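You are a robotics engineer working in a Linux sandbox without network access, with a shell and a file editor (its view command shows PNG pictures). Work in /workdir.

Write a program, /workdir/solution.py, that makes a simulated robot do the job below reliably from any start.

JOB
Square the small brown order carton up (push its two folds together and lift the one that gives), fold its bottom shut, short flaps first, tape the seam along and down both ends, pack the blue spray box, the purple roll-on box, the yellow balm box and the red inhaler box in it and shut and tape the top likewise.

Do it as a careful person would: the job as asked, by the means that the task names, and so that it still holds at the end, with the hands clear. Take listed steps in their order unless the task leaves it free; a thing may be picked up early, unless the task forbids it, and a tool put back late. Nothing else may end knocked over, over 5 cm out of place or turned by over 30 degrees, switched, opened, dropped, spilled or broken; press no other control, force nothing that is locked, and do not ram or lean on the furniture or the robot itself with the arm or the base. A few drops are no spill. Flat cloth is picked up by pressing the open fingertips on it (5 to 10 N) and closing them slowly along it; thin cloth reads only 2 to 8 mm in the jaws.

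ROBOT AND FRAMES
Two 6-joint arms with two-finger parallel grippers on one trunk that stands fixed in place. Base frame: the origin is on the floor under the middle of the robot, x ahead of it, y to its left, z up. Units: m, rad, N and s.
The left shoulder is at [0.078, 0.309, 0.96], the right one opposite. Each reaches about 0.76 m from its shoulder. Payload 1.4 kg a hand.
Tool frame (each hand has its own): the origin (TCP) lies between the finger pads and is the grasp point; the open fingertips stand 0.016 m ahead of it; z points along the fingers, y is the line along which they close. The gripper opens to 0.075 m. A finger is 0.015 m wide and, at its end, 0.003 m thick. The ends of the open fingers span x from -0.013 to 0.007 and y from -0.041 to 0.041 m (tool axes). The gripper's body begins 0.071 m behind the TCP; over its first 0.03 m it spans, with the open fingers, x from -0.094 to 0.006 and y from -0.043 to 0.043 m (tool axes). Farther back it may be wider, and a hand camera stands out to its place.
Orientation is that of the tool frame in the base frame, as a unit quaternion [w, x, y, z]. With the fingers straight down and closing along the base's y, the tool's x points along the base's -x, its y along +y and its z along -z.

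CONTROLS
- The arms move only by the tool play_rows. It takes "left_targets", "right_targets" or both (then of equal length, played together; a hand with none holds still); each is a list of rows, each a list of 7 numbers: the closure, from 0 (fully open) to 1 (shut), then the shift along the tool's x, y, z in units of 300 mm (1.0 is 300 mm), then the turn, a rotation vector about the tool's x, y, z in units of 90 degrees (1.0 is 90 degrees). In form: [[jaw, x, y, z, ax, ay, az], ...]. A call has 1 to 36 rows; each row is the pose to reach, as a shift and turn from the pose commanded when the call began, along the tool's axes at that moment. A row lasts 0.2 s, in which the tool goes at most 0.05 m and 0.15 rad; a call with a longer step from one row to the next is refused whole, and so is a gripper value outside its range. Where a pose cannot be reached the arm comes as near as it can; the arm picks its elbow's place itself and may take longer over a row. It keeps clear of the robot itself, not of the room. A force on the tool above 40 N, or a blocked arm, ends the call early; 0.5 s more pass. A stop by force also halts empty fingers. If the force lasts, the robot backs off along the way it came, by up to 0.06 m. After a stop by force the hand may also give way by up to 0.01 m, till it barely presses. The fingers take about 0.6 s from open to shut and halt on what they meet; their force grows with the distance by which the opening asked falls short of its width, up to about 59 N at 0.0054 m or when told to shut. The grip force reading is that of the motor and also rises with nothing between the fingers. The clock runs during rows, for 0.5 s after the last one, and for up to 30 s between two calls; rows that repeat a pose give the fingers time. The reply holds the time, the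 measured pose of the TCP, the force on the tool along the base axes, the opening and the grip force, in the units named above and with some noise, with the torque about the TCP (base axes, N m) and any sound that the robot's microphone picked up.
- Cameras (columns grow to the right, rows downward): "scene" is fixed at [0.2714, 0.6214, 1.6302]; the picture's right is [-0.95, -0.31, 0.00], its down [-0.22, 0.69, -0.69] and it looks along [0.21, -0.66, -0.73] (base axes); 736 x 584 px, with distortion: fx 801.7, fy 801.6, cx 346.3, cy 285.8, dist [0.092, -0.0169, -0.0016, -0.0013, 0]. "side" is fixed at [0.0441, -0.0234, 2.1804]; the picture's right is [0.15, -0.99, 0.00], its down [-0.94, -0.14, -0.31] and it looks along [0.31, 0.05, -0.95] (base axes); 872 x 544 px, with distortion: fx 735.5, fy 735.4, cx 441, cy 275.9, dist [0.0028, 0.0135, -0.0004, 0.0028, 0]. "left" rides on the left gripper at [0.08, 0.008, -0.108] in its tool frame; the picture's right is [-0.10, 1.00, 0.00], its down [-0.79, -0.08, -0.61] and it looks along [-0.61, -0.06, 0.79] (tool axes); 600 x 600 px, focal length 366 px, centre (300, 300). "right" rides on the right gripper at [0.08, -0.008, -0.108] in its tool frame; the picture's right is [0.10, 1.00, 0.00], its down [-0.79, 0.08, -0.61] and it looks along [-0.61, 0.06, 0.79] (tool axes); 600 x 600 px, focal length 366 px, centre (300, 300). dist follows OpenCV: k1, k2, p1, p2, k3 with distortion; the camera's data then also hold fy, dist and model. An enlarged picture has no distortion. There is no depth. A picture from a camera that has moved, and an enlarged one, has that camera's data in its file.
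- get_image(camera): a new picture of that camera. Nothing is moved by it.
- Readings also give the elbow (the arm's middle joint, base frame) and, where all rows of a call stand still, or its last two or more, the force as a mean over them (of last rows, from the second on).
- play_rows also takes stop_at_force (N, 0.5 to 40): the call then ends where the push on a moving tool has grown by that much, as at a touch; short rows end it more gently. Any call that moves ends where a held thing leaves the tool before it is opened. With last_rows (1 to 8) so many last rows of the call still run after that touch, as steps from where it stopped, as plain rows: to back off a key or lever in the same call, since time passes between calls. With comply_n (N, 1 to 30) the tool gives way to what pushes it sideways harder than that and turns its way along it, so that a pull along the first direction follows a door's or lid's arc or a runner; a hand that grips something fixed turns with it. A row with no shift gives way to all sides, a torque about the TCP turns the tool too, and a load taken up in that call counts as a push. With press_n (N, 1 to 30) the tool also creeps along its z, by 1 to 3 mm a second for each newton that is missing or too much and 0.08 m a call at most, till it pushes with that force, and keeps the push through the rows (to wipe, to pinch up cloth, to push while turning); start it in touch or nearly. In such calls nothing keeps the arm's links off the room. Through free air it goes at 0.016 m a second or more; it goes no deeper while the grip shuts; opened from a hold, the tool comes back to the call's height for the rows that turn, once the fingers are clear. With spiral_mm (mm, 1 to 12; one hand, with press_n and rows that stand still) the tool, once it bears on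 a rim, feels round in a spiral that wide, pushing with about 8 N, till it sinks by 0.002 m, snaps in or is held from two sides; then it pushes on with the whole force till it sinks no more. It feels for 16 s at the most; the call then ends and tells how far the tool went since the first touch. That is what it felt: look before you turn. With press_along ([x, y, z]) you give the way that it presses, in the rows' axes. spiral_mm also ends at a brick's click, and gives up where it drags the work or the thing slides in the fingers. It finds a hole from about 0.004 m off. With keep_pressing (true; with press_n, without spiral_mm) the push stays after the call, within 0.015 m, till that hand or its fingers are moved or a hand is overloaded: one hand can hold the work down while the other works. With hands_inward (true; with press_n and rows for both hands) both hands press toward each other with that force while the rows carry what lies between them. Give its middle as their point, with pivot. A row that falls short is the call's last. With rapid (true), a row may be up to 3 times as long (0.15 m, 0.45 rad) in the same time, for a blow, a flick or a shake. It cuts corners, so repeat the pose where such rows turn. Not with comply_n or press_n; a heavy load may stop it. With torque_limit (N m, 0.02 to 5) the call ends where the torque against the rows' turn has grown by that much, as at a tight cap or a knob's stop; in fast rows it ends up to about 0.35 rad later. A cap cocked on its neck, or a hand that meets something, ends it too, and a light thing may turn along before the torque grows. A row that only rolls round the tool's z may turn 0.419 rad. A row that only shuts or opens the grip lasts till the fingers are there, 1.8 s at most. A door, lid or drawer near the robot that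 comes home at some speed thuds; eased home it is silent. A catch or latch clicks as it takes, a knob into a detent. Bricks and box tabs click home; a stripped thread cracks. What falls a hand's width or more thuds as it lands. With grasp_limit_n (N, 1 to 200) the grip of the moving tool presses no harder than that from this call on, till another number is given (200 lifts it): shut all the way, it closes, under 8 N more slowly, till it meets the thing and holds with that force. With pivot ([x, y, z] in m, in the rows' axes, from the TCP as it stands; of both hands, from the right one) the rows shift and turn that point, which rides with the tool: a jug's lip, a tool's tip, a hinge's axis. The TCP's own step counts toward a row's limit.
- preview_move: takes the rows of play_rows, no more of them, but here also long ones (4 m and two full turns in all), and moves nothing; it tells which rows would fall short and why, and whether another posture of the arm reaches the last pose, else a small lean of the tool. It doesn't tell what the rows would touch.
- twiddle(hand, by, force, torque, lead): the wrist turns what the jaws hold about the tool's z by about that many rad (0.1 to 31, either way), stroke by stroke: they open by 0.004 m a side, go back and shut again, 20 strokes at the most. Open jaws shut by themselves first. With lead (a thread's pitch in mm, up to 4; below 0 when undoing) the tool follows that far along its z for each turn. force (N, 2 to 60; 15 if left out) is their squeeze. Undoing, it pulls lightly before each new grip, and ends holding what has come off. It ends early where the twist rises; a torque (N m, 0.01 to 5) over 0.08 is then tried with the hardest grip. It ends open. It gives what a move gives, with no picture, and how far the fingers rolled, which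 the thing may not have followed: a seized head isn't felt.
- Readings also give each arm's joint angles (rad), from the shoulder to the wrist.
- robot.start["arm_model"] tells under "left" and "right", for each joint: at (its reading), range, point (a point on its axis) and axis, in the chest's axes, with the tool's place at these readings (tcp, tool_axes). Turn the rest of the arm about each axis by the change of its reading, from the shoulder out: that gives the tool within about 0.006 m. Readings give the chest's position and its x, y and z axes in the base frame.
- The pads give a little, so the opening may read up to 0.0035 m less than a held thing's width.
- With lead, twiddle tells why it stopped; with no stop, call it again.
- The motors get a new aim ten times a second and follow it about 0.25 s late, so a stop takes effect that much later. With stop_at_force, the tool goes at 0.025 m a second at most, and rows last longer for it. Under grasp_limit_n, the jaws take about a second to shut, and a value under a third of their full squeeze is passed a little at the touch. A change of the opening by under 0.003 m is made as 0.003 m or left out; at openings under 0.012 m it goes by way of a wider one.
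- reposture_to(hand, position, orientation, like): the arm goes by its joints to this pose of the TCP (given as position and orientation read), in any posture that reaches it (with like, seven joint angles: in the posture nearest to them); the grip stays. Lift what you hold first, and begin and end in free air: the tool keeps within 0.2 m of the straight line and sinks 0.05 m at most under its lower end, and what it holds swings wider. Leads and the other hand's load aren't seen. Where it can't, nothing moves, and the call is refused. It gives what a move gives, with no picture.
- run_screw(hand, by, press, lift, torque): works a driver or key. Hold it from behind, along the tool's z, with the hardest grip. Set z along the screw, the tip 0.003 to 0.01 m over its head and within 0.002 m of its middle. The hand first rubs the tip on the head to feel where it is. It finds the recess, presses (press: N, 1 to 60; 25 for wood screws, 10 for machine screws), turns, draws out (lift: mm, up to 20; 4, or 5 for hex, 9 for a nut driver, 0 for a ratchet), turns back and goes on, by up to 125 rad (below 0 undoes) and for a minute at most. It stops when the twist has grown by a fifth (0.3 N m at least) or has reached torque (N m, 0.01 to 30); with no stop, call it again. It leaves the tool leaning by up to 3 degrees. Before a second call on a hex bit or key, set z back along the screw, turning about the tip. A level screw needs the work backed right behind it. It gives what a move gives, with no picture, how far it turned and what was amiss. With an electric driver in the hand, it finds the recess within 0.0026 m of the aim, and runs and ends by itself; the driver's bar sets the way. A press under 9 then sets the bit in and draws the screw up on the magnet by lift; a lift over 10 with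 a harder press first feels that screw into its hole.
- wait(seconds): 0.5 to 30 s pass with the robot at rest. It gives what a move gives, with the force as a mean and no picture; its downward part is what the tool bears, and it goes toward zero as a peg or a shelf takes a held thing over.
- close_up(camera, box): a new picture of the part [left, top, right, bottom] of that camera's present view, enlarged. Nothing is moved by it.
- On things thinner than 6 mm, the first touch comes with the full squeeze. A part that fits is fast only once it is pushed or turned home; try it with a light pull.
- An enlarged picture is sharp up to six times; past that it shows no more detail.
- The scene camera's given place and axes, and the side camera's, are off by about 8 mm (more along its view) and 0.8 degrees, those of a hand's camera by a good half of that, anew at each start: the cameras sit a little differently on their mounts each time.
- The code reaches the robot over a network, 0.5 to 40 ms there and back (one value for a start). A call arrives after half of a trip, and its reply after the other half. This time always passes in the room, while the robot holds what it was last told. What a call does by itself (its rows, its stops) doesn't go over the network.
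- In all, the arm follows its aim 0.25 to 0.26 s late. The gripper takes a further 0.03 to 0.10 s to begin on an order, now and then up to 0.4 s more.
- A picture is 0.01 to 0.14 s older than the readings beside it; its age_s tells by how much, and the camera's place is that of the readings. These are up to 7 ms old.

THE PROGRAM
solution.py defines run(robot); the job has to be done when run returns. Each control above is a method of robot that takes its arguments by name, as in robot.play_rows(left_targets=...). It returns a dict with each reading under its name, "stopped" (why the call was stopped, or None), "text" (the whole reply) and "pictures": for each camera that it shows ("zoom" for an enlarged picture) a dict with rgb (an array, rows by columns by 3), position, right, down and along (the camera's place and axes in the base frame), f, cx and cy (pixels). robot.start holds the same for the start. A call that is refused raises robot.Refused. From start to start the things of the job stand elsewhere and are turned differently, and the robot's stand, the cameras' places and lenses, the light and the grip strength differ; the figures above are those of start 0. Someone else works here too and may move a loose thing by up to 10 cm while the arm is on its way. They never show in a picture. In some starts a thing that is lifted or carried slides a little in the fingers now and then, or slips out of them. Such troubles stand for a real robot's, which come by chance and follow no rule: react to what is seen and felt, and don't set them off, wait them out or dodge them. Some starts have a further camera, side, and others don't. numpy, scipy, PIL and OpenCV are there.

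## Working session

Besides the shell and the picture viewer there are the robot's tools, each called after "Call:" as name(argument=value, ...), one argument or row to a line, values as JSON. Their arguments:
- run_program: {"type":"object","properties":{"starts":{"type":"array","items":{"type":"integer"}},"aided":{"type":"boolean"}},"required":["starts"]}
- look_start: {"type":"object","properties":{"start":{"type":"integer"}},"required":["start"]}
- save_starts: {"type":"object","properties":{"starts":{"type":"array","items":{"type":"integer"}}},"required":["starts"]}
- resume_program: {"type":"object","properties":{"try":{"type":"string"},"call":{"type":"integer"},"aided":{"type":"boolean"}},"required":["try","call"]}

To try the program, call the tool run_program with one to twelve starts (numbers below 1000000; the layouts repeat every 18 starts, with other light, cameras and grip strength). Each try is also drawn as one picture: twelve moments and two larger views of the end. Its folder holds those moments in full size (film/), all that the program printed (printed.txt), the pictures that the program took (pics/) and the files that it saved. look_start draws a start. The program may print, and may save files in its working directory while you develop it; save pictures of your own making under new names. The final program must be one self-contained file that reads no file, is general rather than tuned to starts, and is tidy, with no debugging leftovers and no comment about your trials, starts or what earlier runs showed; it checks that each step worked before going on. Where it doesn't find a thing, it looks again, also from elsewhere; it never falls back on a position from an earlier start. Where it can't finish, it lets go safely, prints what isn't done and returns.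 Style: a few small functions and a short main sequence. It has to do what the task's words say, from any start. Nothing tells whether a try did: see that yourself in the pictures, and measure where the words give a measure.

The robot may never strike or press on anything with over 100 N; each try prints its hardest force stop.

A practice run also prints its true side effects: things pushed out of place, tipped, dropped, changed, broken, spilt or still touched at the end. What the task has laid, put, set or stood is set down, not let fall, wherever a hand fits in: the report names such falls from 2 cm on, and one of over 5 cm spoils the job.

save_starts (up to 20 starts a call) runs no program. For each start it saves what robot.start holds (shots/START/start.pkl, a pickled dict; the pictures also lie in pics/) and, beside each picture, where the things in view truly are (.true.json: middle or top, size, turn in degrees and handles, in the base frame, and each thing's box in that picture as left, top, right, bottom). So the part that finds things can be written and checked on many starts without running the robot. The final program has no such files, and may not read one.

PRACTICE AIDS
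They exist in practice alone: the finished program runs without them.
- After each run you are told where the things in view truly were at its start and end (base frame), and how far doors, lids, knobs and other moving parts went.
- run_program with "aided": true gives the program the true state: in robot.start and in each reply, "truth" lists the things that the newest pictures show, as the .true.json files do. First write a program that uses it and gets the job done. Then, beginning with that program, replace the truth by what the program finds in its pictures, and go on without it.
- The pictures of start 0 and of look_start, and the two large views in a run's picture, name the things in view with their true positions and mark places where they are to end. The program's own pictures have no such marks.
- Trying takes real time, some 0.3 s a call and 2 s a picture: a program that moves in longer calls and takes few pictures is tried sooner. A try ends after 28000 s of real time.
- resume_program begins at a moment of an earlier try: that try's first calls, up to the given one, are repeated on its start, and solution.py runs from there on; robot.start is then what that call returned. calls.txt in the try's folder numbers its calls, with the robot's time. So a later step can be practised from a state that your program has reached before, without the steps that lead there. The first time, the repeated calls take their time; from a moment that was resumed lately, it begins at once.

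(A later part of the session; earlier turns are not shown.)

```bash
cd /workdir && cat src/p6*.py src/p7*.py
```

```text
# ---------------------------------------------------------------------------- squaring the carton

def free_spot_near(bot, ideal, size, inside, gap=0.012):
    """The spot nearest to ideal where the carton is that far on the table and off other things."""
    shifts = np.array(sorted(itertools.product(np.arange(-0.15, 0.151, 0.005), repeat=2), key=np.linalg.norm))
    spots = ideal + np.c_[shifts, np.zeros(len(shifts))]
    gaps, insides = footing(bot, spots, size, ('carton',))
    return spots[np.minimum(np.minimum(gaps - gap, insides - inside), 0).argmax()]


def bring_carton_back(bot):
    slide_carton(bot, free_spot_near(bot, [0.385, -0.21, -105], FLAT_CARTON, 0.115), 0.012, 5)
    bot.fold = 2


def front_wall(bot):
    """The frame on the table under the middle of the wall that the carton lies on."""
    return on_table(bot.places['carton']) @ pose(-WIDE / 2 * way(bot.fold)[0] * X)


def lying_spot(front, fold):
    return spot_of(front @ pose(WIDE / 2 * way(fold)[0] * X))


def put_lying_carton(bot, spot, fold):
    bot.places['carton'], bot.fold, bot.obstacles['carton'] = spot, fold, lying_carton(spot, fold, bot.upright)


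def track_lying_carton(bot, *arms):
    """Finds where the carton lies on its front wall, and how far it is open."""
    front, fits = front_wall(bot), []
    middle = at(front, 0.05 * Z)
    views = [bot.look(arm) for arm in arms] + bot.look_fixed(middle, 0.28)
    for wider in (False, True):
        if wider:
            views.append(look_at(bot.right, middle, distances=(0.33, 0.45), slopes=(35, 80)))
        for fold in (5, 30, 55, 80, 105) if wider else (bot.fold,):
            fits.append(Fit(bot, lambda x: lying_carton(x[:3], x[3], bot.upright), np.r_[lying_spot(front, fold), fold],
                            [0.02, 0.02, 8, 15], views, CARD_AND_TAPE, 0.05 if wider else 0.03, others_than(bot, 'carton')))
        fit = max(fits, key=lambda fit: fit.support)
        if fit.quality > 0.55 and fit.support > 80 and (fit.doubt < [0.002, 0.002, 1, 2]).all():
            return put_lying_carton(bot, fit.x[:3], fit.x[3])
    raise Trouble('the lying carton is not clearly seen')


def right_fold(fold):
    """Where the right fold is in the front wall's frame."""
    return LONG / 2 * X + CARD * Z + WIDE * way(fold)[[0, 2, 1]]


def fold_tool(arm, front, points, leans, spins, offset=TIP, opening=0, touch=()):
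    """Poses that bring the fingertips to points, leaning away from the carton."""
    choices = list(itertools.product(leans, spins, (0, 12, 22, 32) if arm.side > 0 else (12, 22)))
    options = [[front @ tip_at(point, turn(Z, spin) @ turn(Y, lean) @ facing(90, 90 - tilt), offset) for point in points]
               for lean, spin, tilt in choices]
    costs = [1e-4 * (abs(lean - leans[0]) + abs(spin) + tilt) for lean, spin, tilt in choices]
    return arm.choose(options, costs, ignore=('carton', 'table'), opening=opening,
                      touch=joined([arm.bot.obstacles['table'], *touch]))


def feel_table(arm, T, outward):
    """Brings the fingertips down on the table a little outward of T; gives T at the height felt."""
    beside = shifted(T, 0.015 * outward)
    arm.travel(arm.raised(shifted(beside, 0.01 * outward), 0.035), 0)
    arm.move(shifted(beside, 0.012 * Z))
    arm.settle()
    arm.press(-3 * Z, shifted(beside, -0.002 * Z), step=0.003)
    return shifted(T, (arm.place - T)[2, 3] * Z)


def back_left_fold(bot):
    """The left fingertips become a stop for the left fold."""
    front = front_wall(bot)
    leaning = lying_carton(lying_spot(front, 103), 103)
    stop = fold_tool(bot.left, front, [-LONG / 2 * X], (-52, -47), (15, -15, 30, -30), touch=[leaning])[0]
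    stop = feel_table(bot.left, stop, -front[:3, 0])
    bot.left.press(-2 * Z, shifted(stop, -0.006 * front[:3, 0]), step=0.003)
    return stop


def push_folds(bot, height):
    """Pushes the folds together and lifts the right one, whose fingertip starts at height."""
    (left, right), front, folds = bot.arms, front_wall(bot), (2, 10, 20, 30, 45, 60)
    u, lifts = front[:3, 0], fold_tool(right, front, [right_fold(fold) for fold in folds], (30, 22), (15, -15, 30, -30))
    stop = back_left_fold(bot)
    level = feel_table(right, shifted(lifts[0], -right_fold(2)[2] * Z), u)
    lifts = {fold: shifted(T, ((level - lifts[0])[2, 3] + height) * Z) for fold, T in zip(folds, lifts)}
    right.press(0 * Z, shifted(lifts[2], 0.015 * u), shifted(lifts[2], 0.008 * u), step=0.003)
    right.settle(tolerance=0.0007)

    def push(fold, force):
        bot.move({left: [stop], right: [lifts[fold]]}, step=0.005, angle=3, pushes={
            left: (force * u - 3 * Z, TIP), right: (-force * (u + np.tan(np.radians(0.55 * (fold - 2))) * Z), TIP)})

    for fold, force in ((2, 3), (2, 8), (2, 13), (2, 18), (10, 19), (20, 17), (30, 13)):
        push(fold, force)
    gives = np.linalg.norm(at(right.place, TIP) - at(left.place, TIP)) < LONG + WIDE - 0.002
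    for fold, force in ((45, 9), (60, 7), (45, 3)) if gives else ((20, 13), (10, 13), (2, 8)):
        push(fold, force)
    away = {left: shifted(stop, -0.04 * u + 0.003 * Z), right: shifted(right.goal, 0.06 * u)}
    bot.move({arm: [T, arm.raised(T, 0.06)] for arm, T in away.items()}, step=0.012,
             pushes={arm: (0 * Z, TIP) for arm in bot.arms})
    put_lying_carton(bot, lying_spot(front, 25 if gives else 2), 25 if gives else 2)


def overfold(bot, seconds):
    """Takes the walls far past square and holds them there, since their creases spring back.

    The right fingers straddle the right fold. Past square they press it down, and the left
    hand gets out of the way.
    """
    (left, right), front, opening = bot.arms, front_wall(bot), 0.02
    folds = [bot.fold] + [fold for fold in (40, 55, 70, 85) if fold > bot.fold + 5] + [100, 112, 124, 135]
    points = [right_fold(fold) - 0.018 * X + (CARD + np.interp(fold, (60, 90), (0.004, 0))) * Z for fold in folds]
    upper_tip = TIP + opening / 2 * Y
    path = fold_tool(right, front, points, (30, 38, 22), (0, 15, -15), upper_tip, opening)
    u, stop = front[:3, 0], back_left_fold(bot)
    right.travel(shifted(path[0], 0.02 * u + 0.03 * Z), opening)
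    right.move(shifted(path[0], 0.01 * u + 0.002 * Z), step=0.008)
    right.settle()
    for fold, T in zip(folds, path):
        inward, down = np.interp(fold, (85, 100, 112), (4, 3, 2)), np.interp(fold, (70, 100, 112, 135), (0, 9, 8, 2))
        backing = (stop, inward * u - 3 * Z) if fold < 105 else (shifted(stop, -0.002 * (fold - 85) * u + 0.006 * Z), 0 * Z)
        bot.move({left: [backing[0]], right: [T]}, step=0.006,
                 pushes={left: (backing[1], TIP), right: (-inward * u - down * Z, upper_tip)})
    left.move(left.raised(shifted(left.goal, -0.04 * u), 0.08))
    for _ in range(seconds // 10):
        bot.wait(10)
    right.press(0 * Z, *path[-2:-5:-1], point=upper_tip, step=0.01)
    right.move(right.raised(shifted(path[-4], 0.05 * u), 0.04), step=0.012)
    put_lying_carton(bot, lying_spot(front, 85), 85)


def square_carton(bot):
    heights, times = [0.008, 0.0095, 0.007, 0.011], [20, 40, 80, 120, 120]
    while bot.fold < 87 and heights and times:
        if bot.fold < 10:
            push_folds(bot, heights.pop(0))
        else:
            overfold(bot, times.pop(0))
        bot.wait(2)
        track_lying_carton(bot, *bot.arms)
    check(82 < bot.fold < 98, 'the carton does not stay square')


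# ---------------------------------------------------------------------------- the standing carton
# Its frame has x along the seam, toward the left hand, and y toward the right shoulder.

FAR, LEFT_END, NEAR, RIGHT_END = range(4)
TOP = (LONG_WALL + CARD) / 2
LEGS = LONG_WALL / 2 + FLAP
CREASE = 0.2    # the torque that bends a flap


def stand_height(bot):
    return TOP if bot.upright else LEGS


def standing_pose(bot, spot=None):
    return on_table(bot.places['carton'] if spot is None else spot, stand_height(bot))


def standing_carton(bot, x):
    """The shape for a spot, the angle between the walls and those of the upper flaps."""
    return carton_shape(standing_pose(bot, x[:3]), x[3], x[4:], [90 * bot.upright] * 4)


def put_standing_carton(bot, spot=None, flaps=None):
    bot.places['carton'] = bot.places['carton'] if spot is None else spot
    bot.flaps = bot.flaps if flaps is None else np.array(flaps, float)
    bot.obstacles['carton'] = standing_carton(bot, np.r_[bot.places['carton'], bot.fold, bot.flaps])


def fit_carton(bot, spot, views, reach, loose):
    spread = np.r_[reach, reach, 400 * reach, 4, [loose] * 4]
    return Fit(bot, lambda x: standing_carton(bot, x), np.r_[spot, bot.fold, bot.flaps], spread, views, CARD_AND_TAPE,
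               reach, others_than(bot, 'carton', *bot.packed))


def accept_carton(bot, fit):
    if fit.quality > 0.55 and fit.support > 80 and (fit.doubt[:3] < [0.002, 0.002, 1]).all():
        bot.fold = fit.x[3]
        put_standing_carton(bot, fit.x[:3], fit.x[4:])
        fit.teach()
        return True


def track_carton(bot, *arms, loose=10):
    """Looks at the standing carton; loose tells how far its flaps may be from where they should."""
    spot = bot.places['carton']
    middle = at(standing_pose(bot), 0.03 * Z)
    views = [bot.look(arm) for arm in arms] + bot.look_fixed(middle, 0.25)
    if accept_carton(bot, fit_carton(bot, spot, views, 0.015, loose)):
        return
    for slopes in (None, (35, 70), (50, 85)):
        if slopes:
            check(not any(arm.busy for arm in bot.arms), 'the carton is not where it should be')
            rest(*bot.arms)
            views = [look_at(arm, middle, distances=(0.33, 0.45), slopes=slopes, margin=0.09) for arm in bot.arms]
            rest(*bot.arms)
            views += bot.look_fixed()
        size = (LONG, WIDE, middle[2] - TABLE + 0.05)
        found = locate(views, CARD_AND_TAPE, size, Map(spot[:2], (0.25, 0.25)), spot[2] + np.arange(-90, 90, 6))[1]
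        fits = [fit_carton(bot, start, views, 0.04, 30) for start in (spot, found)]
        if accept_carton(bot, max(fits, key=lambda fit: fit.support)):
            return
    raise Trouble('the standing carton is not clearly seen')


def approach(bot, stations):
    """Brings hands to poses in the carton's frame, with given openings, and looks at it from there."""
    start = bot.places['carton']
    for arm, (T, opening) in sorted(stations.items(), key=lambda station: -station[0].side):
        arm.travel(standing_pose(bot) @ T, opening)
    track_carton(bot, *stations)
    check(near_spot(bot.places['carton'], start, 0.012, 5), 'the carton has moved')
    return standing_pose(bot)


def flap_frame(bot, k, angle):
    """At the middle of an upper flap's hinge: x along it, y toward its free edge, z outward."""
    return carton_shape(np.eye(4), bot.fold, [angle] * 4)[0][3 * k + 1] @ pose(-FLAP / 2 * Y)


def pinch(bot, k, x, r, pitch, angle=0):
    """A hand's hold on a long flap that is folded by angle."""
    unfolded = flap_frame(bot, k, 0)
    return flap_frame(bot, k, angle) @ inverse(unfolded) @ pose(unfolded[:3, 3] * [0, 1, 1] + [x, 0, r], facing(180, pitch))


def backed(T, distance):
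    return T @ pose(-distance * Z)


def holds_card(arm):
    return 0.001 < arm.reading('opening') < 0.008


def work_spot(bot):
    return free_spot_near(bot, np.array([0.415, -0.17, 128]), (LONG + 0.01, WIDE + 0.01), 0.1, 0.017)


def flap_hold(bot, K, carried, tilts):
    """The best way to pinch the far flap of the carton at K and to take it through the poses carried.

    The tool may begin tilted about the hinge's direction; the carton then follows that tilt first.
    """
    choices = list(itertools.product((0.01, 0.04, -0.02), (52, 65, 40, 30), tilts))
    options = []
    for x, pitch, tilt in choices:
        hold = pinch(bot, FAR, x, FLAP - min(0.071 * way(pitch)[1] - 0.018, 0.038), pitch, bot.flaps[FAR])
        inside = turned(K @ hold, K[:3, 0], tilt, at(K @ hold, 0 * Z))
        tilted = turned(K, K[:3, 0], tilt, at(K, [0, WIDE / 2 + CARD, -stand_height(bot)]))
        options.append([backed(inside, 0.075), inside] + [T @ hold for T in [tilted] + carried] + [backed(carried[-1] @ hold, 0.075)])
    costs = [0.05 * abs(x - 0.01) + 5e-5 * abs(pitch - 52) + 2e-4 * tilt for x, pitch, tilt in choices]
    return bot.left.choose(options, costs, ignore=('carton',), opening=0.04)


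def carry_by_flap(bot, path):
    left, (outside, inside, tilted, *carried, away) = bot.left, path
    left.travel(outside, 0.04, ignore=('carton',))
    left.settle()
    left.move(inside, step=0.01)
    left.move(tilted, step=0.012, opening=0)
    left.set_jaws(0, grasp_limit_n=40)
    check(holds_card(left), 'the flap was not gripped')
    left.move(*carried[:-1], step=0.012, angle=4)
    left.settle(rounds=1)
    left.move(carried[-1], step=0.003)
    held = holds_card(left)
    left.set_jaws(0.04)
    left.move(away, step=0.012)
    check(held, 'the carton slipped out of the fingers')


def stand_up(bot):
    """Stands the lying carton on its far end: at first on its top flaps, later on its taped bottom."""
    bot.flaps, goal = np.zeros(4), work_spot(bot)

    def plan():
        start = bot.places['carton'] + [0, 0, 180]
        spots = np.linspace(start, np.r_[goal[:2], start[2] + wrap(goal[2] - start[2])], 3)
        rolled = [on_table(spot, stand_height(bot) * way(roll)[1] + (WIDE / 2 + CARD) * way(roll)[0] + lift) @ pose(0, turn(X, roll - 90))
                  for spot, roll, lift in zip(spots[[0, 0, 1, 2, 2, 2]], (0, 40, 70, 90, 90, 90), (0, 0.035, 0.03, 0.03, 0.012, 0))]
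        return flap_hold(bot, rolled[0], rolled[1:], (4, 8, 12, 18, 26))

    start = bot.places['carton']
    hover(bot.left, plan()[0], 0.04, 0.03)
    track_lying_carton(bot, bot.left)
    check(near_spot(bot.places['carton'], start, 0.012, 5), 'the carton has moved')
    carry_by_flap(bot, plan())
    bot.lying = False
    put_standing_carton(bot, goal)
    track_carton(bot, bot.left)


def centre_carton(bot):
    """Drags the standing carton to the one place where both hands can do all their work on it."""
    for _ in range(3):
        goal = work_spot(bot)
        if near_spot(bot.places['carton'], goal, 0.012, 4):
            return

        def plan():
            spots = stroke(bot.places['carton'], goal)[0]
            return flap_hold(bot, standing_pose(bot), [standing_pose(bot, spots[1])] * 2, (0,))

        rest(bot.right)
        approach(bot, {bot.left: (inverse(standing_pose(bot)) @ plan()[0], 0.04)})
        carry_by_flap(bot, plan())
        put_standing_carton(bot, goal)
        track_carton(bot, bot.left)
    check(near_spot(bot.places['carton'], goal, 0.02, 6), 'the carton does not follow the hand')


def true_up(bot):
    """Shears the standing carton by its long flaps till it is square, or the short flaps would jam."""
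    left, right = bot.arms
    for overshoot in (2, 4, 7, 11, None):
        if abs(bot.fold - 90) < 2.5:
            return
        check(overshoot, 'the standing carton does not stay square')
        holds = {left: pinch(bot, FAR, 0.04, 0.06, 45, bot.flaps[FAR]), right: pinch(bot, NEAR, -0.05, 0.06, 62, bot.flaps[NEAR])}
        K = approach(bot, {arm: (backed(T, 0.055), 0.04) for arm, T in holds.items()})
        bot.move({arm: [K @ T] for arm, T in holds.items()}, step=0.01)
        bot.settle(left, right)
        bot.move({left: [], right: []}, opening=0)
        wanted = 90 + (overshoot if bot.fold < 90 else -1)
        right.move_by(K[:3, :3] @ (way(wanted) - way(bot.fold)) * WIDE, step=0.004)
        bot.settle(left, right, ignore=(Z, K[:3, 1]), rounds=2)
        bot.move({left: [], right: []}, opening=0.04)
        bot.move({arm: [backed(arm.goal, 0.055)] for arm in bot.arms}, step=0.012)
        bot.fold = 90
        track_carton(bot, left, right)


# ---------------------------------------------------------------------------- folding the flaps

def against_flap(bot, k, angle, r, aside, R, tip=TIP):
    """The tool with tip on a flap's outer face, r from the hinge; the push that folds the flap; tip."""
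    F = flap_frame(bot, k, angle)
    return tip_at(at(F, [0, r, CARD / 2]) + aside, R, tip), -CREASE / r * F[:3, 2], tip


def push_flaps(bot, K, steps, share=1, **how):
    """Takes hands to poses, with pushes, that are given in the carton's frame K."""
    bot.move({arm: [K @ T] for arm, (T, _, _) in steps.items()}, **how,
             pushes={arm: (share * K[:3, :3] @ force, tip) for arm, (_, force, tip) in steps.items()})


def fold_short_flaps(bot):
    """Folds both short flaps at once, lest the carton slide; the open right fingers then hold both down."""
    left, right = bot.arms

    def by_left(angle):
        r, pitch = (np.interp(angle, (0, 42, 97), values) for values in ((0.064, 0.054, 0.038), (10, 25, 25)))
        return against_flap(bot, LEFT_END, angle, r, 0.012 * Y, facing(180, pitch))

    def by_right(angle):
        r, y, pitch = (np.interp(angle, (0, 42, 95), values) for values in ((0.066, 0.058, 0.0625), (0.025, 0.025, 0.038), (62, 70, 76)))
        return against_flap(bot, RIGHT_END, angle, r, y * Y, facing(-90, pitch), TIP - OPEN / 2 * Y)

    start = np.clip(min(bot.flaps[[LEFT_END, RIGHT_END]]), 0, 30)
    ready = {left: shifted(by_left(start)[0], 0.015 * X), right: shifted(by_right(start)[0], -0.015 * X)}
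    K = approach(bot, {left: (shifted(ready[left], [0.03, 0, 0.03]), 0.05), right: (shifted(ready[right], 0.04 * Z), OPEN)})
    bot.move({arm: [K @ T] for arm, T in ready.items()}, step=0.012)
    bot.settle(left, right)
    push_flaps(bot, K, {left: by_left(start), right: by_right(start)}, 0, step=0.005)
    for angle in [angle for angle in (10, 25, 42) if angle > start]:
        push_flaps(bot, K, {left: by_left(angle), right: by_right(angle)}, step=0.005)
    for angle in (70, 97):
        push_flaps(bot, K, {left: by_left(angle)}, step=0.006)
    for angle in (60, 78, 95):
        push_flaps(bot, K, {right: by_right(angle)}, step=0.006)
    left.press(0 * Z, K @ shifted(by_left(97)[0], [0.03, 0, 0.035]), K @ shifted(by_left(97)[0], [0.09, 0, 0.06]), step=0.012)
    right.press(-2 * CREASE / 0.0625 * Z)
    right.settle(rounds=2)
    bot.flaps[[LEFT_END, RIGHT_END]] = 95
    put_standing_carton(bot)


def roll_long_flap(bot, k):
    """The left fingers pinch a long flap at its end and roll it most of the way shut."""
    left, start = bot.left, bot.flaps[k]
    K = approach(bot, {left: (backed(pinch(bot, k, 0.087, 0.055, 20, start), 0.06), 0.04)})
    start = bot.flaps[k]
    left.move(K @ backed(pinch(bot, k, 0.087, 0.055, 20, start), 0.04))
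    left.settle()
    left.move(K @ pinch(bot, k, 0.087, 0.055, 20, start), step=0.008)
    left.set_jaws(0, grasp_limit_n=40)
    check(holds_card(left), 'a long flap was not gripped')
    left.press(-3 * Z)
    left.move(*[K @ pinch(bot, k, 0.087, 0.055, 20, angle) for angle in np.linspace(start, 68, 6)[1:]], step=0.006, angle=3.5)
    bot.flaps[k] = 68
    put_standing_carton(bot)
    return K


def slip_off(bot, K, k, angle):
    T = K @ pinch(bot, k, 0.087, 0.055, 20, angle)
    bot.left.press(0 * Z, T, step=0.01)
    bot.left.set_jaws(0.016)
    bot.left.move(T, shifted(T, 0.06 * K[:3, 0]), step=0.01)


def on_far_flap(bot, angle):
    return against_flap(bot, FAR, angle, 0.042, -0.043 * X, facing(-90, 76))


def press_far_flap(bot, K):
    """The right fingers leave the short flaps, which the far one now holds, and press that flat."""
    right, above = bot.right, shifted(on_far_flap(bot, 68)[0], 0.03 * Z)
    right.press(0 * Z, shifted(right.goal, 0.055 * Z), step=0.012)
    right.move(K @ above, step=0.012, opening=0)
    right.settle()
    push_flaps(bot, K, {right: on_far_flap(bot, 68)}, step=0.005)
    slip_off(bot, K, FAR, 68)
    right.press(-14 * Z, K @ on_far_flap(bot, 90)[0], step=0.005)
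    bot.flaps[FAR] = 90
    put_standing_carton(bot)


def press_near_flap(bot, K):
    """One left finger folds the near flap flat, and the other one lands on the far flap."""
    left = bot.left

    def fork(angle):
        return against_flap(bot, NEAR, angle, 0.057, 0.066 * X, facing(195, np.interp(angle, (35, 90), (35, 52))), TIP - 0.02 * Y)

    bot.wait(5)
    slip_off(bot, K, NEAR, 42)
    left.move(K @ shifted(fork(35)[0], [0.07, 0.015, 0.04]), K @ shifted(fork(35)[0], [0, 0.015, 0.015]), step=0.015, opening=0.04)
    left.settle()
    for angle, share in ((50, 1), (70, 1.4), (90, 2.3)):
        push_flaps(bot, K, {left: fork(angle)}, share, step=0.006)
    left.press(-12 * Z)
    bot.right.press(0 * Z, shifted(bot.right.goal, 0.06 * Z), step=0.012)
    bot.flaps[NEAR] = 90
    put_standing_carton(bot)


def fold_flaps(bot):
    """Shuts the upper end, short flaps first; the left hand keeps holding it."""
    centre_carton(bot)
    true_up(bot)
    fold_short_flaps(bot)
    press_far_flap(bot, roll_long_flap(bot, FAR))
    press_near_flap(bot, roll_long_flap(bot, NEAR))
```

```bash
cd /workdir && cat src/p8_*.py src/p8b*.py src/p9*.py
```

```text
# ---------------------------------------------------------------------------- the tape gun

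GUN_MIDDLE, GUN_PLAN = np.array([0.025, -0.005, 0]), (0.31, 0.125)
GUN_BALLS = np.concatenate([[np.r_[ROLL + 0.028 * way(angle), 0.03] for angle in range(0, 360, 60)],
                            chain([-0.14, -0.017, 0, 0.019], [-0.03, -0.017, 0, 0.019], 5),
                            chain([0.128, -0.037, -0.011, 0.018], [0.128, -0.037, 0.011, 0.018], 2)])
GUN_LOAD, GUN_JAWS = (GUN_BALLS, GUN_MIDDLE, 4), 0.045


def gun_grip(heading, lean, along=-0.06):
    return pose([along, HANDLE[1], -0.006], facing(heading, 90 - lean))


WORK_GRIP = gun_grip(180, 0)
SHIFT_GRIPS = [gun_grip(0, lean, along) for lean, along in ((22, -0.06), (32, -0.06), (42, -0.06), (50, -0.06), (16, -0.053))]


def best_gun_grip(bot, grips, *spots):
    """The first of the grips that serves well at all spots, if any does."""
    options = np.array([on_table(spot, GUN_LEVEL + lift) for spot in spots for lift in (0, 0.05)]) @ np.array(grips)[:, None]
    scores = bot.right.rate(options, ignore=('gun',), opening=GUN_JAWS)
    return next((grip for grip, score in zip(grips, scores) if score > 0.004), None)


def track_gun(bot, *arms):
    spot = bot.places['gun']
    middle = on_table(spot, GUN_LEVEL)[:3, 3]
    try:
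        find_gun(bot, [bot.look(arm) for arm in arms] + bot.look_fixed(middle, 0.25), spot)
    except Trouble:
        find_gun(bot, [look_at(bot.right, middle, distances=(0.3, 0.45), slopes=(40, 85))] + bot.look_fixed())


def holds_gun(bot):
    return len(bot.right.cargo) == len(GUN_BALLS) and abs(bot.right.reading('opening') - 0.024) < 0.008


def pick_gun(bot, grip):
    """Grips and lifts the tape gun; false if it is not where it was."""
    right, start = bot.right, bot.places['gun']
    hover(right, on_table(start, GUN_LEVEL) @ grip, GUN_JAWS)
    track_gun(bot, right)
    if not near_spot(bot.places['gun'], start, 0.012, 5):
        return False
    T = on_table(bot.places['gun'], GUN_LEVEL) @ grip
    right.move(right.raised(T, 0.045))
    right.settle()
    right.move(T, step=0.008)
    right.settle(rounds=2)
    right.set_jaws(0, grasp_limit_n=200)
    del bot.obstacles['gun']
    right.bear(grip, *GUN_LOAD)
    check(holds_gun(bot), 'the tape gun was not gripped')
    right.move(shifted(T, 0.01 * Z), step=0.004)
    right.move(right.raised(T, 0.05), right.raised(T, 0.11), step=0.015)
    return True


def lay_gun_down(bot, spot):
    right, T = bot.right, on_table(spot, GUN_LEVEL) @ bot.right.grip
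    right.travel(right.raised(T, 0.11))
    right.move(right.raised(T, 0.05), shifted(T, 0.015 * Z), step=0.012)
    right.settle(rounds=1)
    right.move(T, step=0.003)
    let_go(right, GUN_JAWS)
    bot.places['gun'], bot.obstacles['gun'] = spot, gun_bulk(on_table(spot, GUN_LEVEL))
    right.move(right.raised(T, 0.045), right.raised(T, 0.09), step=0.015)
    track_gun(bot, right)


def parking_spots(bot):
    """Where the gun is out of the way and the wrist can turn far enough for the working grip."""
    spots = np.array([spot_of(pose(bot.right.shoulder + r * way(azimuth), turn(Z, azimuth + swing)) @ pose(-WORK_GRIP[:3, 3]))
                      for r in np.arange(0.26, 0.45, 0.03) for azimuth in range(-105, -15, 4) for swing in (73, 80, 90)])
    gap, inside = footing(bot, spots, GUN_PLAN, ('gun',))
    apart = np.linalg.norm((spots - work_spot(bot))[:, :2], axis=1)
    return spots[np.argsort(-np.minimum(gap, 0.04) - 5 * np.minimum(inside - 0.1, 0) - 0.1 * np.minimum(apart, 0.36))][:40]


def shift_gun(bot, goals):
    """Carries the gun to the first goal that one grip will do for."""
    grips = ((goal, best_gun_grip(bot, SHIFT_GRIPS, bot.places['gun'], goal)) for goal in goals)
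    goal, grip = next((found for found in grips if found[1] is not None), (None, None))
    check(grip is not None, 'there is no way to move the tape gun')
    if pick_gun(bot, grip):
        bot.places.setdefault('home', bot.places['gun'])
        lay_gun_down(bot, goal)


def take_gun(bot):
    for _ in range(5):
        if best_gun_grip(bot, [WORK_GRIP], bot.places['gun']) is None:
            shift_gun(bot, (spot for spot in parking_spots(bot) if best_gun_grip(bot, [WORK_GRIP], spot) is not None))
        elif pick_gun(bot, WORK_GRIP):
            bot.places.setdefault('home', bot.places['gun'])
            return
    raise Trouble('the tape gun could not be taken')


def return_gun(bot):
    for _ in range(4):
        if near_spot(bot.places['gun'], bot.places['home'], 0.02, 10):
            return
        shift_gun(bot, [bot.places['home'] + [0, 0, swing] for swing in (0, -5, 5)])
    raise Trouble('the tape gun is not back in its place')


# ---------------------------------------------------------------------------- taping

END, CREST = LONG / 2 + CARD + 0.012, TOP + CARD / 2 + 0.012    # where the roller's middle runs
TAPE_END = TOP - 0.047


def gun_pose(x, z, tilt):
    """The gun in the carton's frame, with its roller at x and z and its handle tilt above level."""
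    R = np.column_stack([-X, Z, Y]) @ turn(Z, -tilt)
    return pose([x, 0, z] - R @ ROLLER, R)


def gauge_gun(bot):
    check(holds_gun(bot), 'the tape gun has slipped out of the fingers')
    bot.right.bear(gauge(bot.right, gun_shape(np.eye(4)), ('orange', 'red'), bot.left), *GUN_LOAD)


def roll(bot, K, x, z, tilt, force, bearing=None, counter=None, **how):
    """Takes the roller to x and z, where it pushes with force; the left hand may push with counter.

    If it bears on the carton along an axis, its place along the others is corrected.
    """
    pushes = {bot.right: (K[:3, :3] @ force, at(inverse(bot.right.grip), ROLLER))}
    if counter is not None:
        pushes[bot.left] = (K[:3, :3] @ counter, TIP)
    bot.move({arm: [K @ gun_pose(x, z, tilt) @ bot.right.grip] * (arm is bot.right) for arm in pushes}, pushes=pushes,
             **{'step': 0.005, 'angle': 2, **how})
    if bearing is not None:
        bot.right.settle(ignore=[K[:3, :3] @ bearing], rounds=2, tolerance=0.004)


def hold_far_flap(bot, K):
    """The left fingertips steady the carton beside the tape's way."""
    left = bot.left
    choices = list(itertools.product((0.01, -0.02, -0.05), (135, 120, 105, 90), (45, 35, 25)))
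    holds = [K @ tip_at([x, -0.052, TOP + CARD / 2], facing(heading, pitch)) for x, heading, pitch in choices]
    way_on = [K @ gun_pose(*place) for place in ((0, CREST, 78), (0.085, CREST, 42), (END, TOP, 40), (END, TAPE_END, 38))]
    bot.obstacles['gun'] = joined([gun_bulk(G) for G in way_on])
    above, hold = left.choose([[shifted(T, 0.03 * Z), T] for T in holds], [0.03 * abs(x) - 1e-4 * pitch for x, _, pitch in choices],
                              ignore=('carton',), opening=0.016)
    del bot.obstacles['gun']
    left.travel(above, 0.016)
    left.move(shifted(hold, 0.008 * Z), step=0.008)
    left.settle(rounds=2)
    left.press(-12 * Z, hold, step=0.004)


def lay_tape(bot):
    """Runs the roller up one end, along the seam and down the other end, and pulls the tape off."""
    left, right = bot.arms
    right.travel(standing_pose(bot) @ gun_pose(-END - 0.035, CREST + 0.02, 83) @ bot.right.grip)
    track_carton(bot, left, loose=3)
    K = standing_pose(bot)
    gauge_gun(bot)
    roll(bot, K, -END - 0.012, TAPE_END, 83, 0 * X, step=0.012)
    right.settle()
    roll(bot, K, -END, TAPE_END, 83, [7, 0, 0], X, [-3.5, 0, -14])
    roll(bot, K, -END, TOP - 0.01, 83, [7, 0, 1.5], X)
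    roll(bot, K, -END, TOP, 83, [2, 0, 1.5], None, [-1, 0, -12])
    roll(bot, K, -END + 0.004, CREST - 0.002, 83, [1.5, 0, 0])
    roll(bot, K, -0.095, CREST, 81, [1.5, 0, -3], Z)
    for x, tilt in ((-0.088, 80), (-0.05, 79), (-0.01, 78)):
        roll(bot, K, x, CREST, tilt, [1.5, 0, -10], Z)
    left.press(0 * Z)
    left.move_by(K[:3, :3] @ [0.03, 0, 0.03], step=0.01)
    hold_far_flap(bot, K)
    for x, tilt in ((0.025, 65), (0.06, 51), (0.088, 40)):
        roll(bot, K, x, CREST, tilt, [1.5, 0, -10], Z)
    roll(bot, K, 0.096, CREST, 38, [1.5, 0, -3], Z)
    roll(bot, K, END, CREST - 0.003, 37, [1.5, 0, -1])
    roll(bot, K, END, TOP - 0.008, 37, [-1, 0, -1.5], X)
    roll(bot, K, END, TOP - 0.012, 37, [-6, 0, -1.5], None, [3.5, 0, -14])
    roll(bot, K, END, TAPE_END, 36, [-6, 0, -1.5])
    roll(bot, K, END, TAPE_END, 36, 0 * X, None, [0, 0, -12])
    roll(bot, K, END + 0.04, TAPE_END, 42, 0 * X)
    left.press(0 * Z)
    bot.move({arm: [arm.raised(arm.goal, 0.06)] for arm in bot.arms}, step=0.012)


def tape_seam(bot):
    take_gun(bot)
    lay_tape(bot)
    lay_gun_down(bot, bot.places['gun'])


# ---------------------------------------------------------------------------- turning over and packing

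def lay_over(bot):
    """Both hands take the taped carton by its ends and lay it down with its open end toward the robot.

    They hold it beside its middle, so that its own weight turns it.
    """
    goal = free_spot_near(bot, np.array([0.4, -0.19, -100]), (LONG + 0.01, LONG_WALL + FLAP), 0.1, 0.025)
    contact, rolls = np.array([LONG / 2 + CARD, 0.05, -0.011]), (0, 20, 45, 75, 90, 90, 90)

    def plan():
        start, axis = bot.places['carton'], contact * [0, 1, 1]
        first, last = at(standing_pose(bot), axis), at(lying_pose(goal + [0, 0, 180], 90), axis)
        frames = [tip_at(first + share * (last - first) + lift * Z,
                         turn(Z, start[2] + share * wrap(goal[2] - start[2], 180)) @ turn(X, roll), axis)
                  for roll, share, lift in zip(rolls, (0, 0.1, 0.3, 0.65, 1, 1, 1), (0, 0.04, 0.065, 0.06, 0.04, 0.012, 0))]
        clamp = Clamp(bot, 'carton', contact, frames, rolls, (2 * contact[0], WIDE, 2 * TOP + FLAP))
        check(clamp.score > 0, 'the carton cannot be laid down where it is')
        return clamp

    start = bot.places['carton']
    plan().hover(0.04, 0.04)
    track_carton(bot, *bot.arms, loose=3)
    check(near_spot(bot.places['carton'], start, 0.012, 5), 'the carton has moved')
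    clamp = plan()
    clamp.hover(0.02, 0.03)
    clamp.play(6.5, 0.9, 0.06)
    bot.lying = bot.upright = True
    put_lying_carton(bot, goal, 90)
    track_lying_carton(bot, *bot.arms)


PACK_GRIPS, PACK_JAWS = box_grips([(flip, -0.035, 0) for flip in (0, 180)], 0.016), 0.043
FLOOR, RIM = 2 * CARD - TOP, LEGS + TOP - 2 * CARD
SLOTS = ((0.05, 0.075, 10), (-0.05, -0.075, -10), (0.005, 0.03, 0), (-0.022, -0.028, 0))    # way in, place and lean


def across(x, y, height, lean=0):
    """A box across the carton, in its frame, that high above its floor."""
    return pose([x, y, FLOOR + height + abs(way(lean)[1]) * BOX[1] / 2], turn(Y, -lean) @ turn(Z, -90))


def pack_grip(bot, colour, spot):
    """The upright grip near a box's end with which the hand fits into the carton, if it reaches."""
    options = np.array([on_table(spot, lift) for lift in (0, 0.05)]) @ PACK_GRIPS[:, None]
    scores = bot.right.rate(options, ignore=(colour,), opening=0.06)
    return PACK_GRIPS[scores.argmax()] if scores.max() > 0.008 else None


def bring_box_near(bot, colour):
    shoulder = bot.right.shoulder * [1, 1, 0]
    goals = [np.r_[(shoulder + r * way(azimuth))[:2], azimuth + swing]
             for r in np.arange(0.26, 0.48, 0.02) for azimuth in range(-60, 20, 4) for swing in (0, 25, -25)]
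    gap, inside = footing(bot, goals, BOX, (colour,))
    goals = np.array(goals)[np.argsort(-np.minimum(gap, 0.05) - np.minimum(inside, 0.07))[:80]]
    move = carry_to_any(bot, bot.right, colour, [goal for goal in goals if pack_grip(bot, colour, goal) is not None], margin=0.02)
    check(move, 'there is no way to bring the %s box near' % colour)
    carry_box(bot, *move)


def lower_box(bot, colour, entry, place, lean):
    """Puts the box that the right hand holds into the carton."""
    right, start = bot.right, bot.places['carton']

    def tool(x, y, height, lean=0):
        B = standing_pose(bot) @ across(x, y, height, lean)
        return B @ pose(0, turn(Z, 180 * (right.grip[0, 0] > 0))) @ right.grip

    right.travel(right.raised(tool(entry, 0, RIM), 0.035))
    track_carton(bot, right, loose=4)
    check(near_spot(bot.places['carton'], start, 0.02, 8), 'the carton has moved')
    right.bear(gauge(right, blocks((pose(BOX[2] / 2 * Z), BOX)), (colour, 'white')), *BOX_LOAD)
    between = FLAP / 2 * (way(bot.flaps[FAR]) - way(bot.flaps[NEAR]))[1]
    right.move(right.raised(tool(entry, between, RIM), 0.012), step=0.012)
    right.settle()
    right.move(right.raised(tool(entry, between, RIM - 0.02), 0), tool(entry, 0, 0.09, lean / 2), tool(entry, 0, 0.015, lean), step=0.008)
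    right.move(tool(place, 0, 0.012, lean), step=0.006)
    right.settle(rounds=1)
    right.move(tool(place, 0, 0, lean), step=0.003)
    check((right.place - right.goal)[2, 3] < 0.012, 'the %s box does not go down into the carton' % colour)
    let_go(right, PACK_JAWS)
    bot.packed.append(colour)
    right.move(backed(right.goal, 0.025), step=0.005)
    right.move(tool(entry, 0, 0.06), right.raised(tool(entry, 0, 0.12), 0.03), step=0.015)


def pack_boxes(bot):
    """Stands the boxes across the carton, those at its ends first."""
    for _ in range(16):
        colours = [colour for colour in BOXES if colour not in bot.packed]
        if not colours:
            return
        centre_carton(bot)
        colour = min(colours, key=lambda c: np.linalg.norm(bot.places[c][:2] - bot.right.shoulder[:2]))
        grip = pack_grip(bot, colour, bot.places[colour])
        if grip is None:
            bring_box_near(bot, colour)
        elif pick_box(bot, bot.right, colour, grip, 0.06, 0.1):
            lower_box(bot, colour, *SLOTS[len(bot.packed)])
    raise Trouble('the boxes could not be packed')


# ---------------------------------------------------------------------------- the job

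STEPS = [('get its bearings', calibrate), ('find the things', survey), ('slide the carton aside', shift_carton_aside),
         ('stand the boxes aside', store_boxes), ('bring the carton back', bring_carton_back),
         ('square the carton', square_carton), ('stand the carton up', stand_up), ('fold the bottom', fold_flaps),
         ('tape the bottom', tape_seam), ('lay the carton down', lay_over), ('stand it on its bottom', stand_up),
         ('pack the boxes', pack_boxes), ('fold the top', fold_flaps), ('tape the top', tape_seam),
         ('put the tape gun back', return_gun)]


def run(robot):
    bot = Bot(robot)
    for name, step in STEPS:
        step(bot)
```

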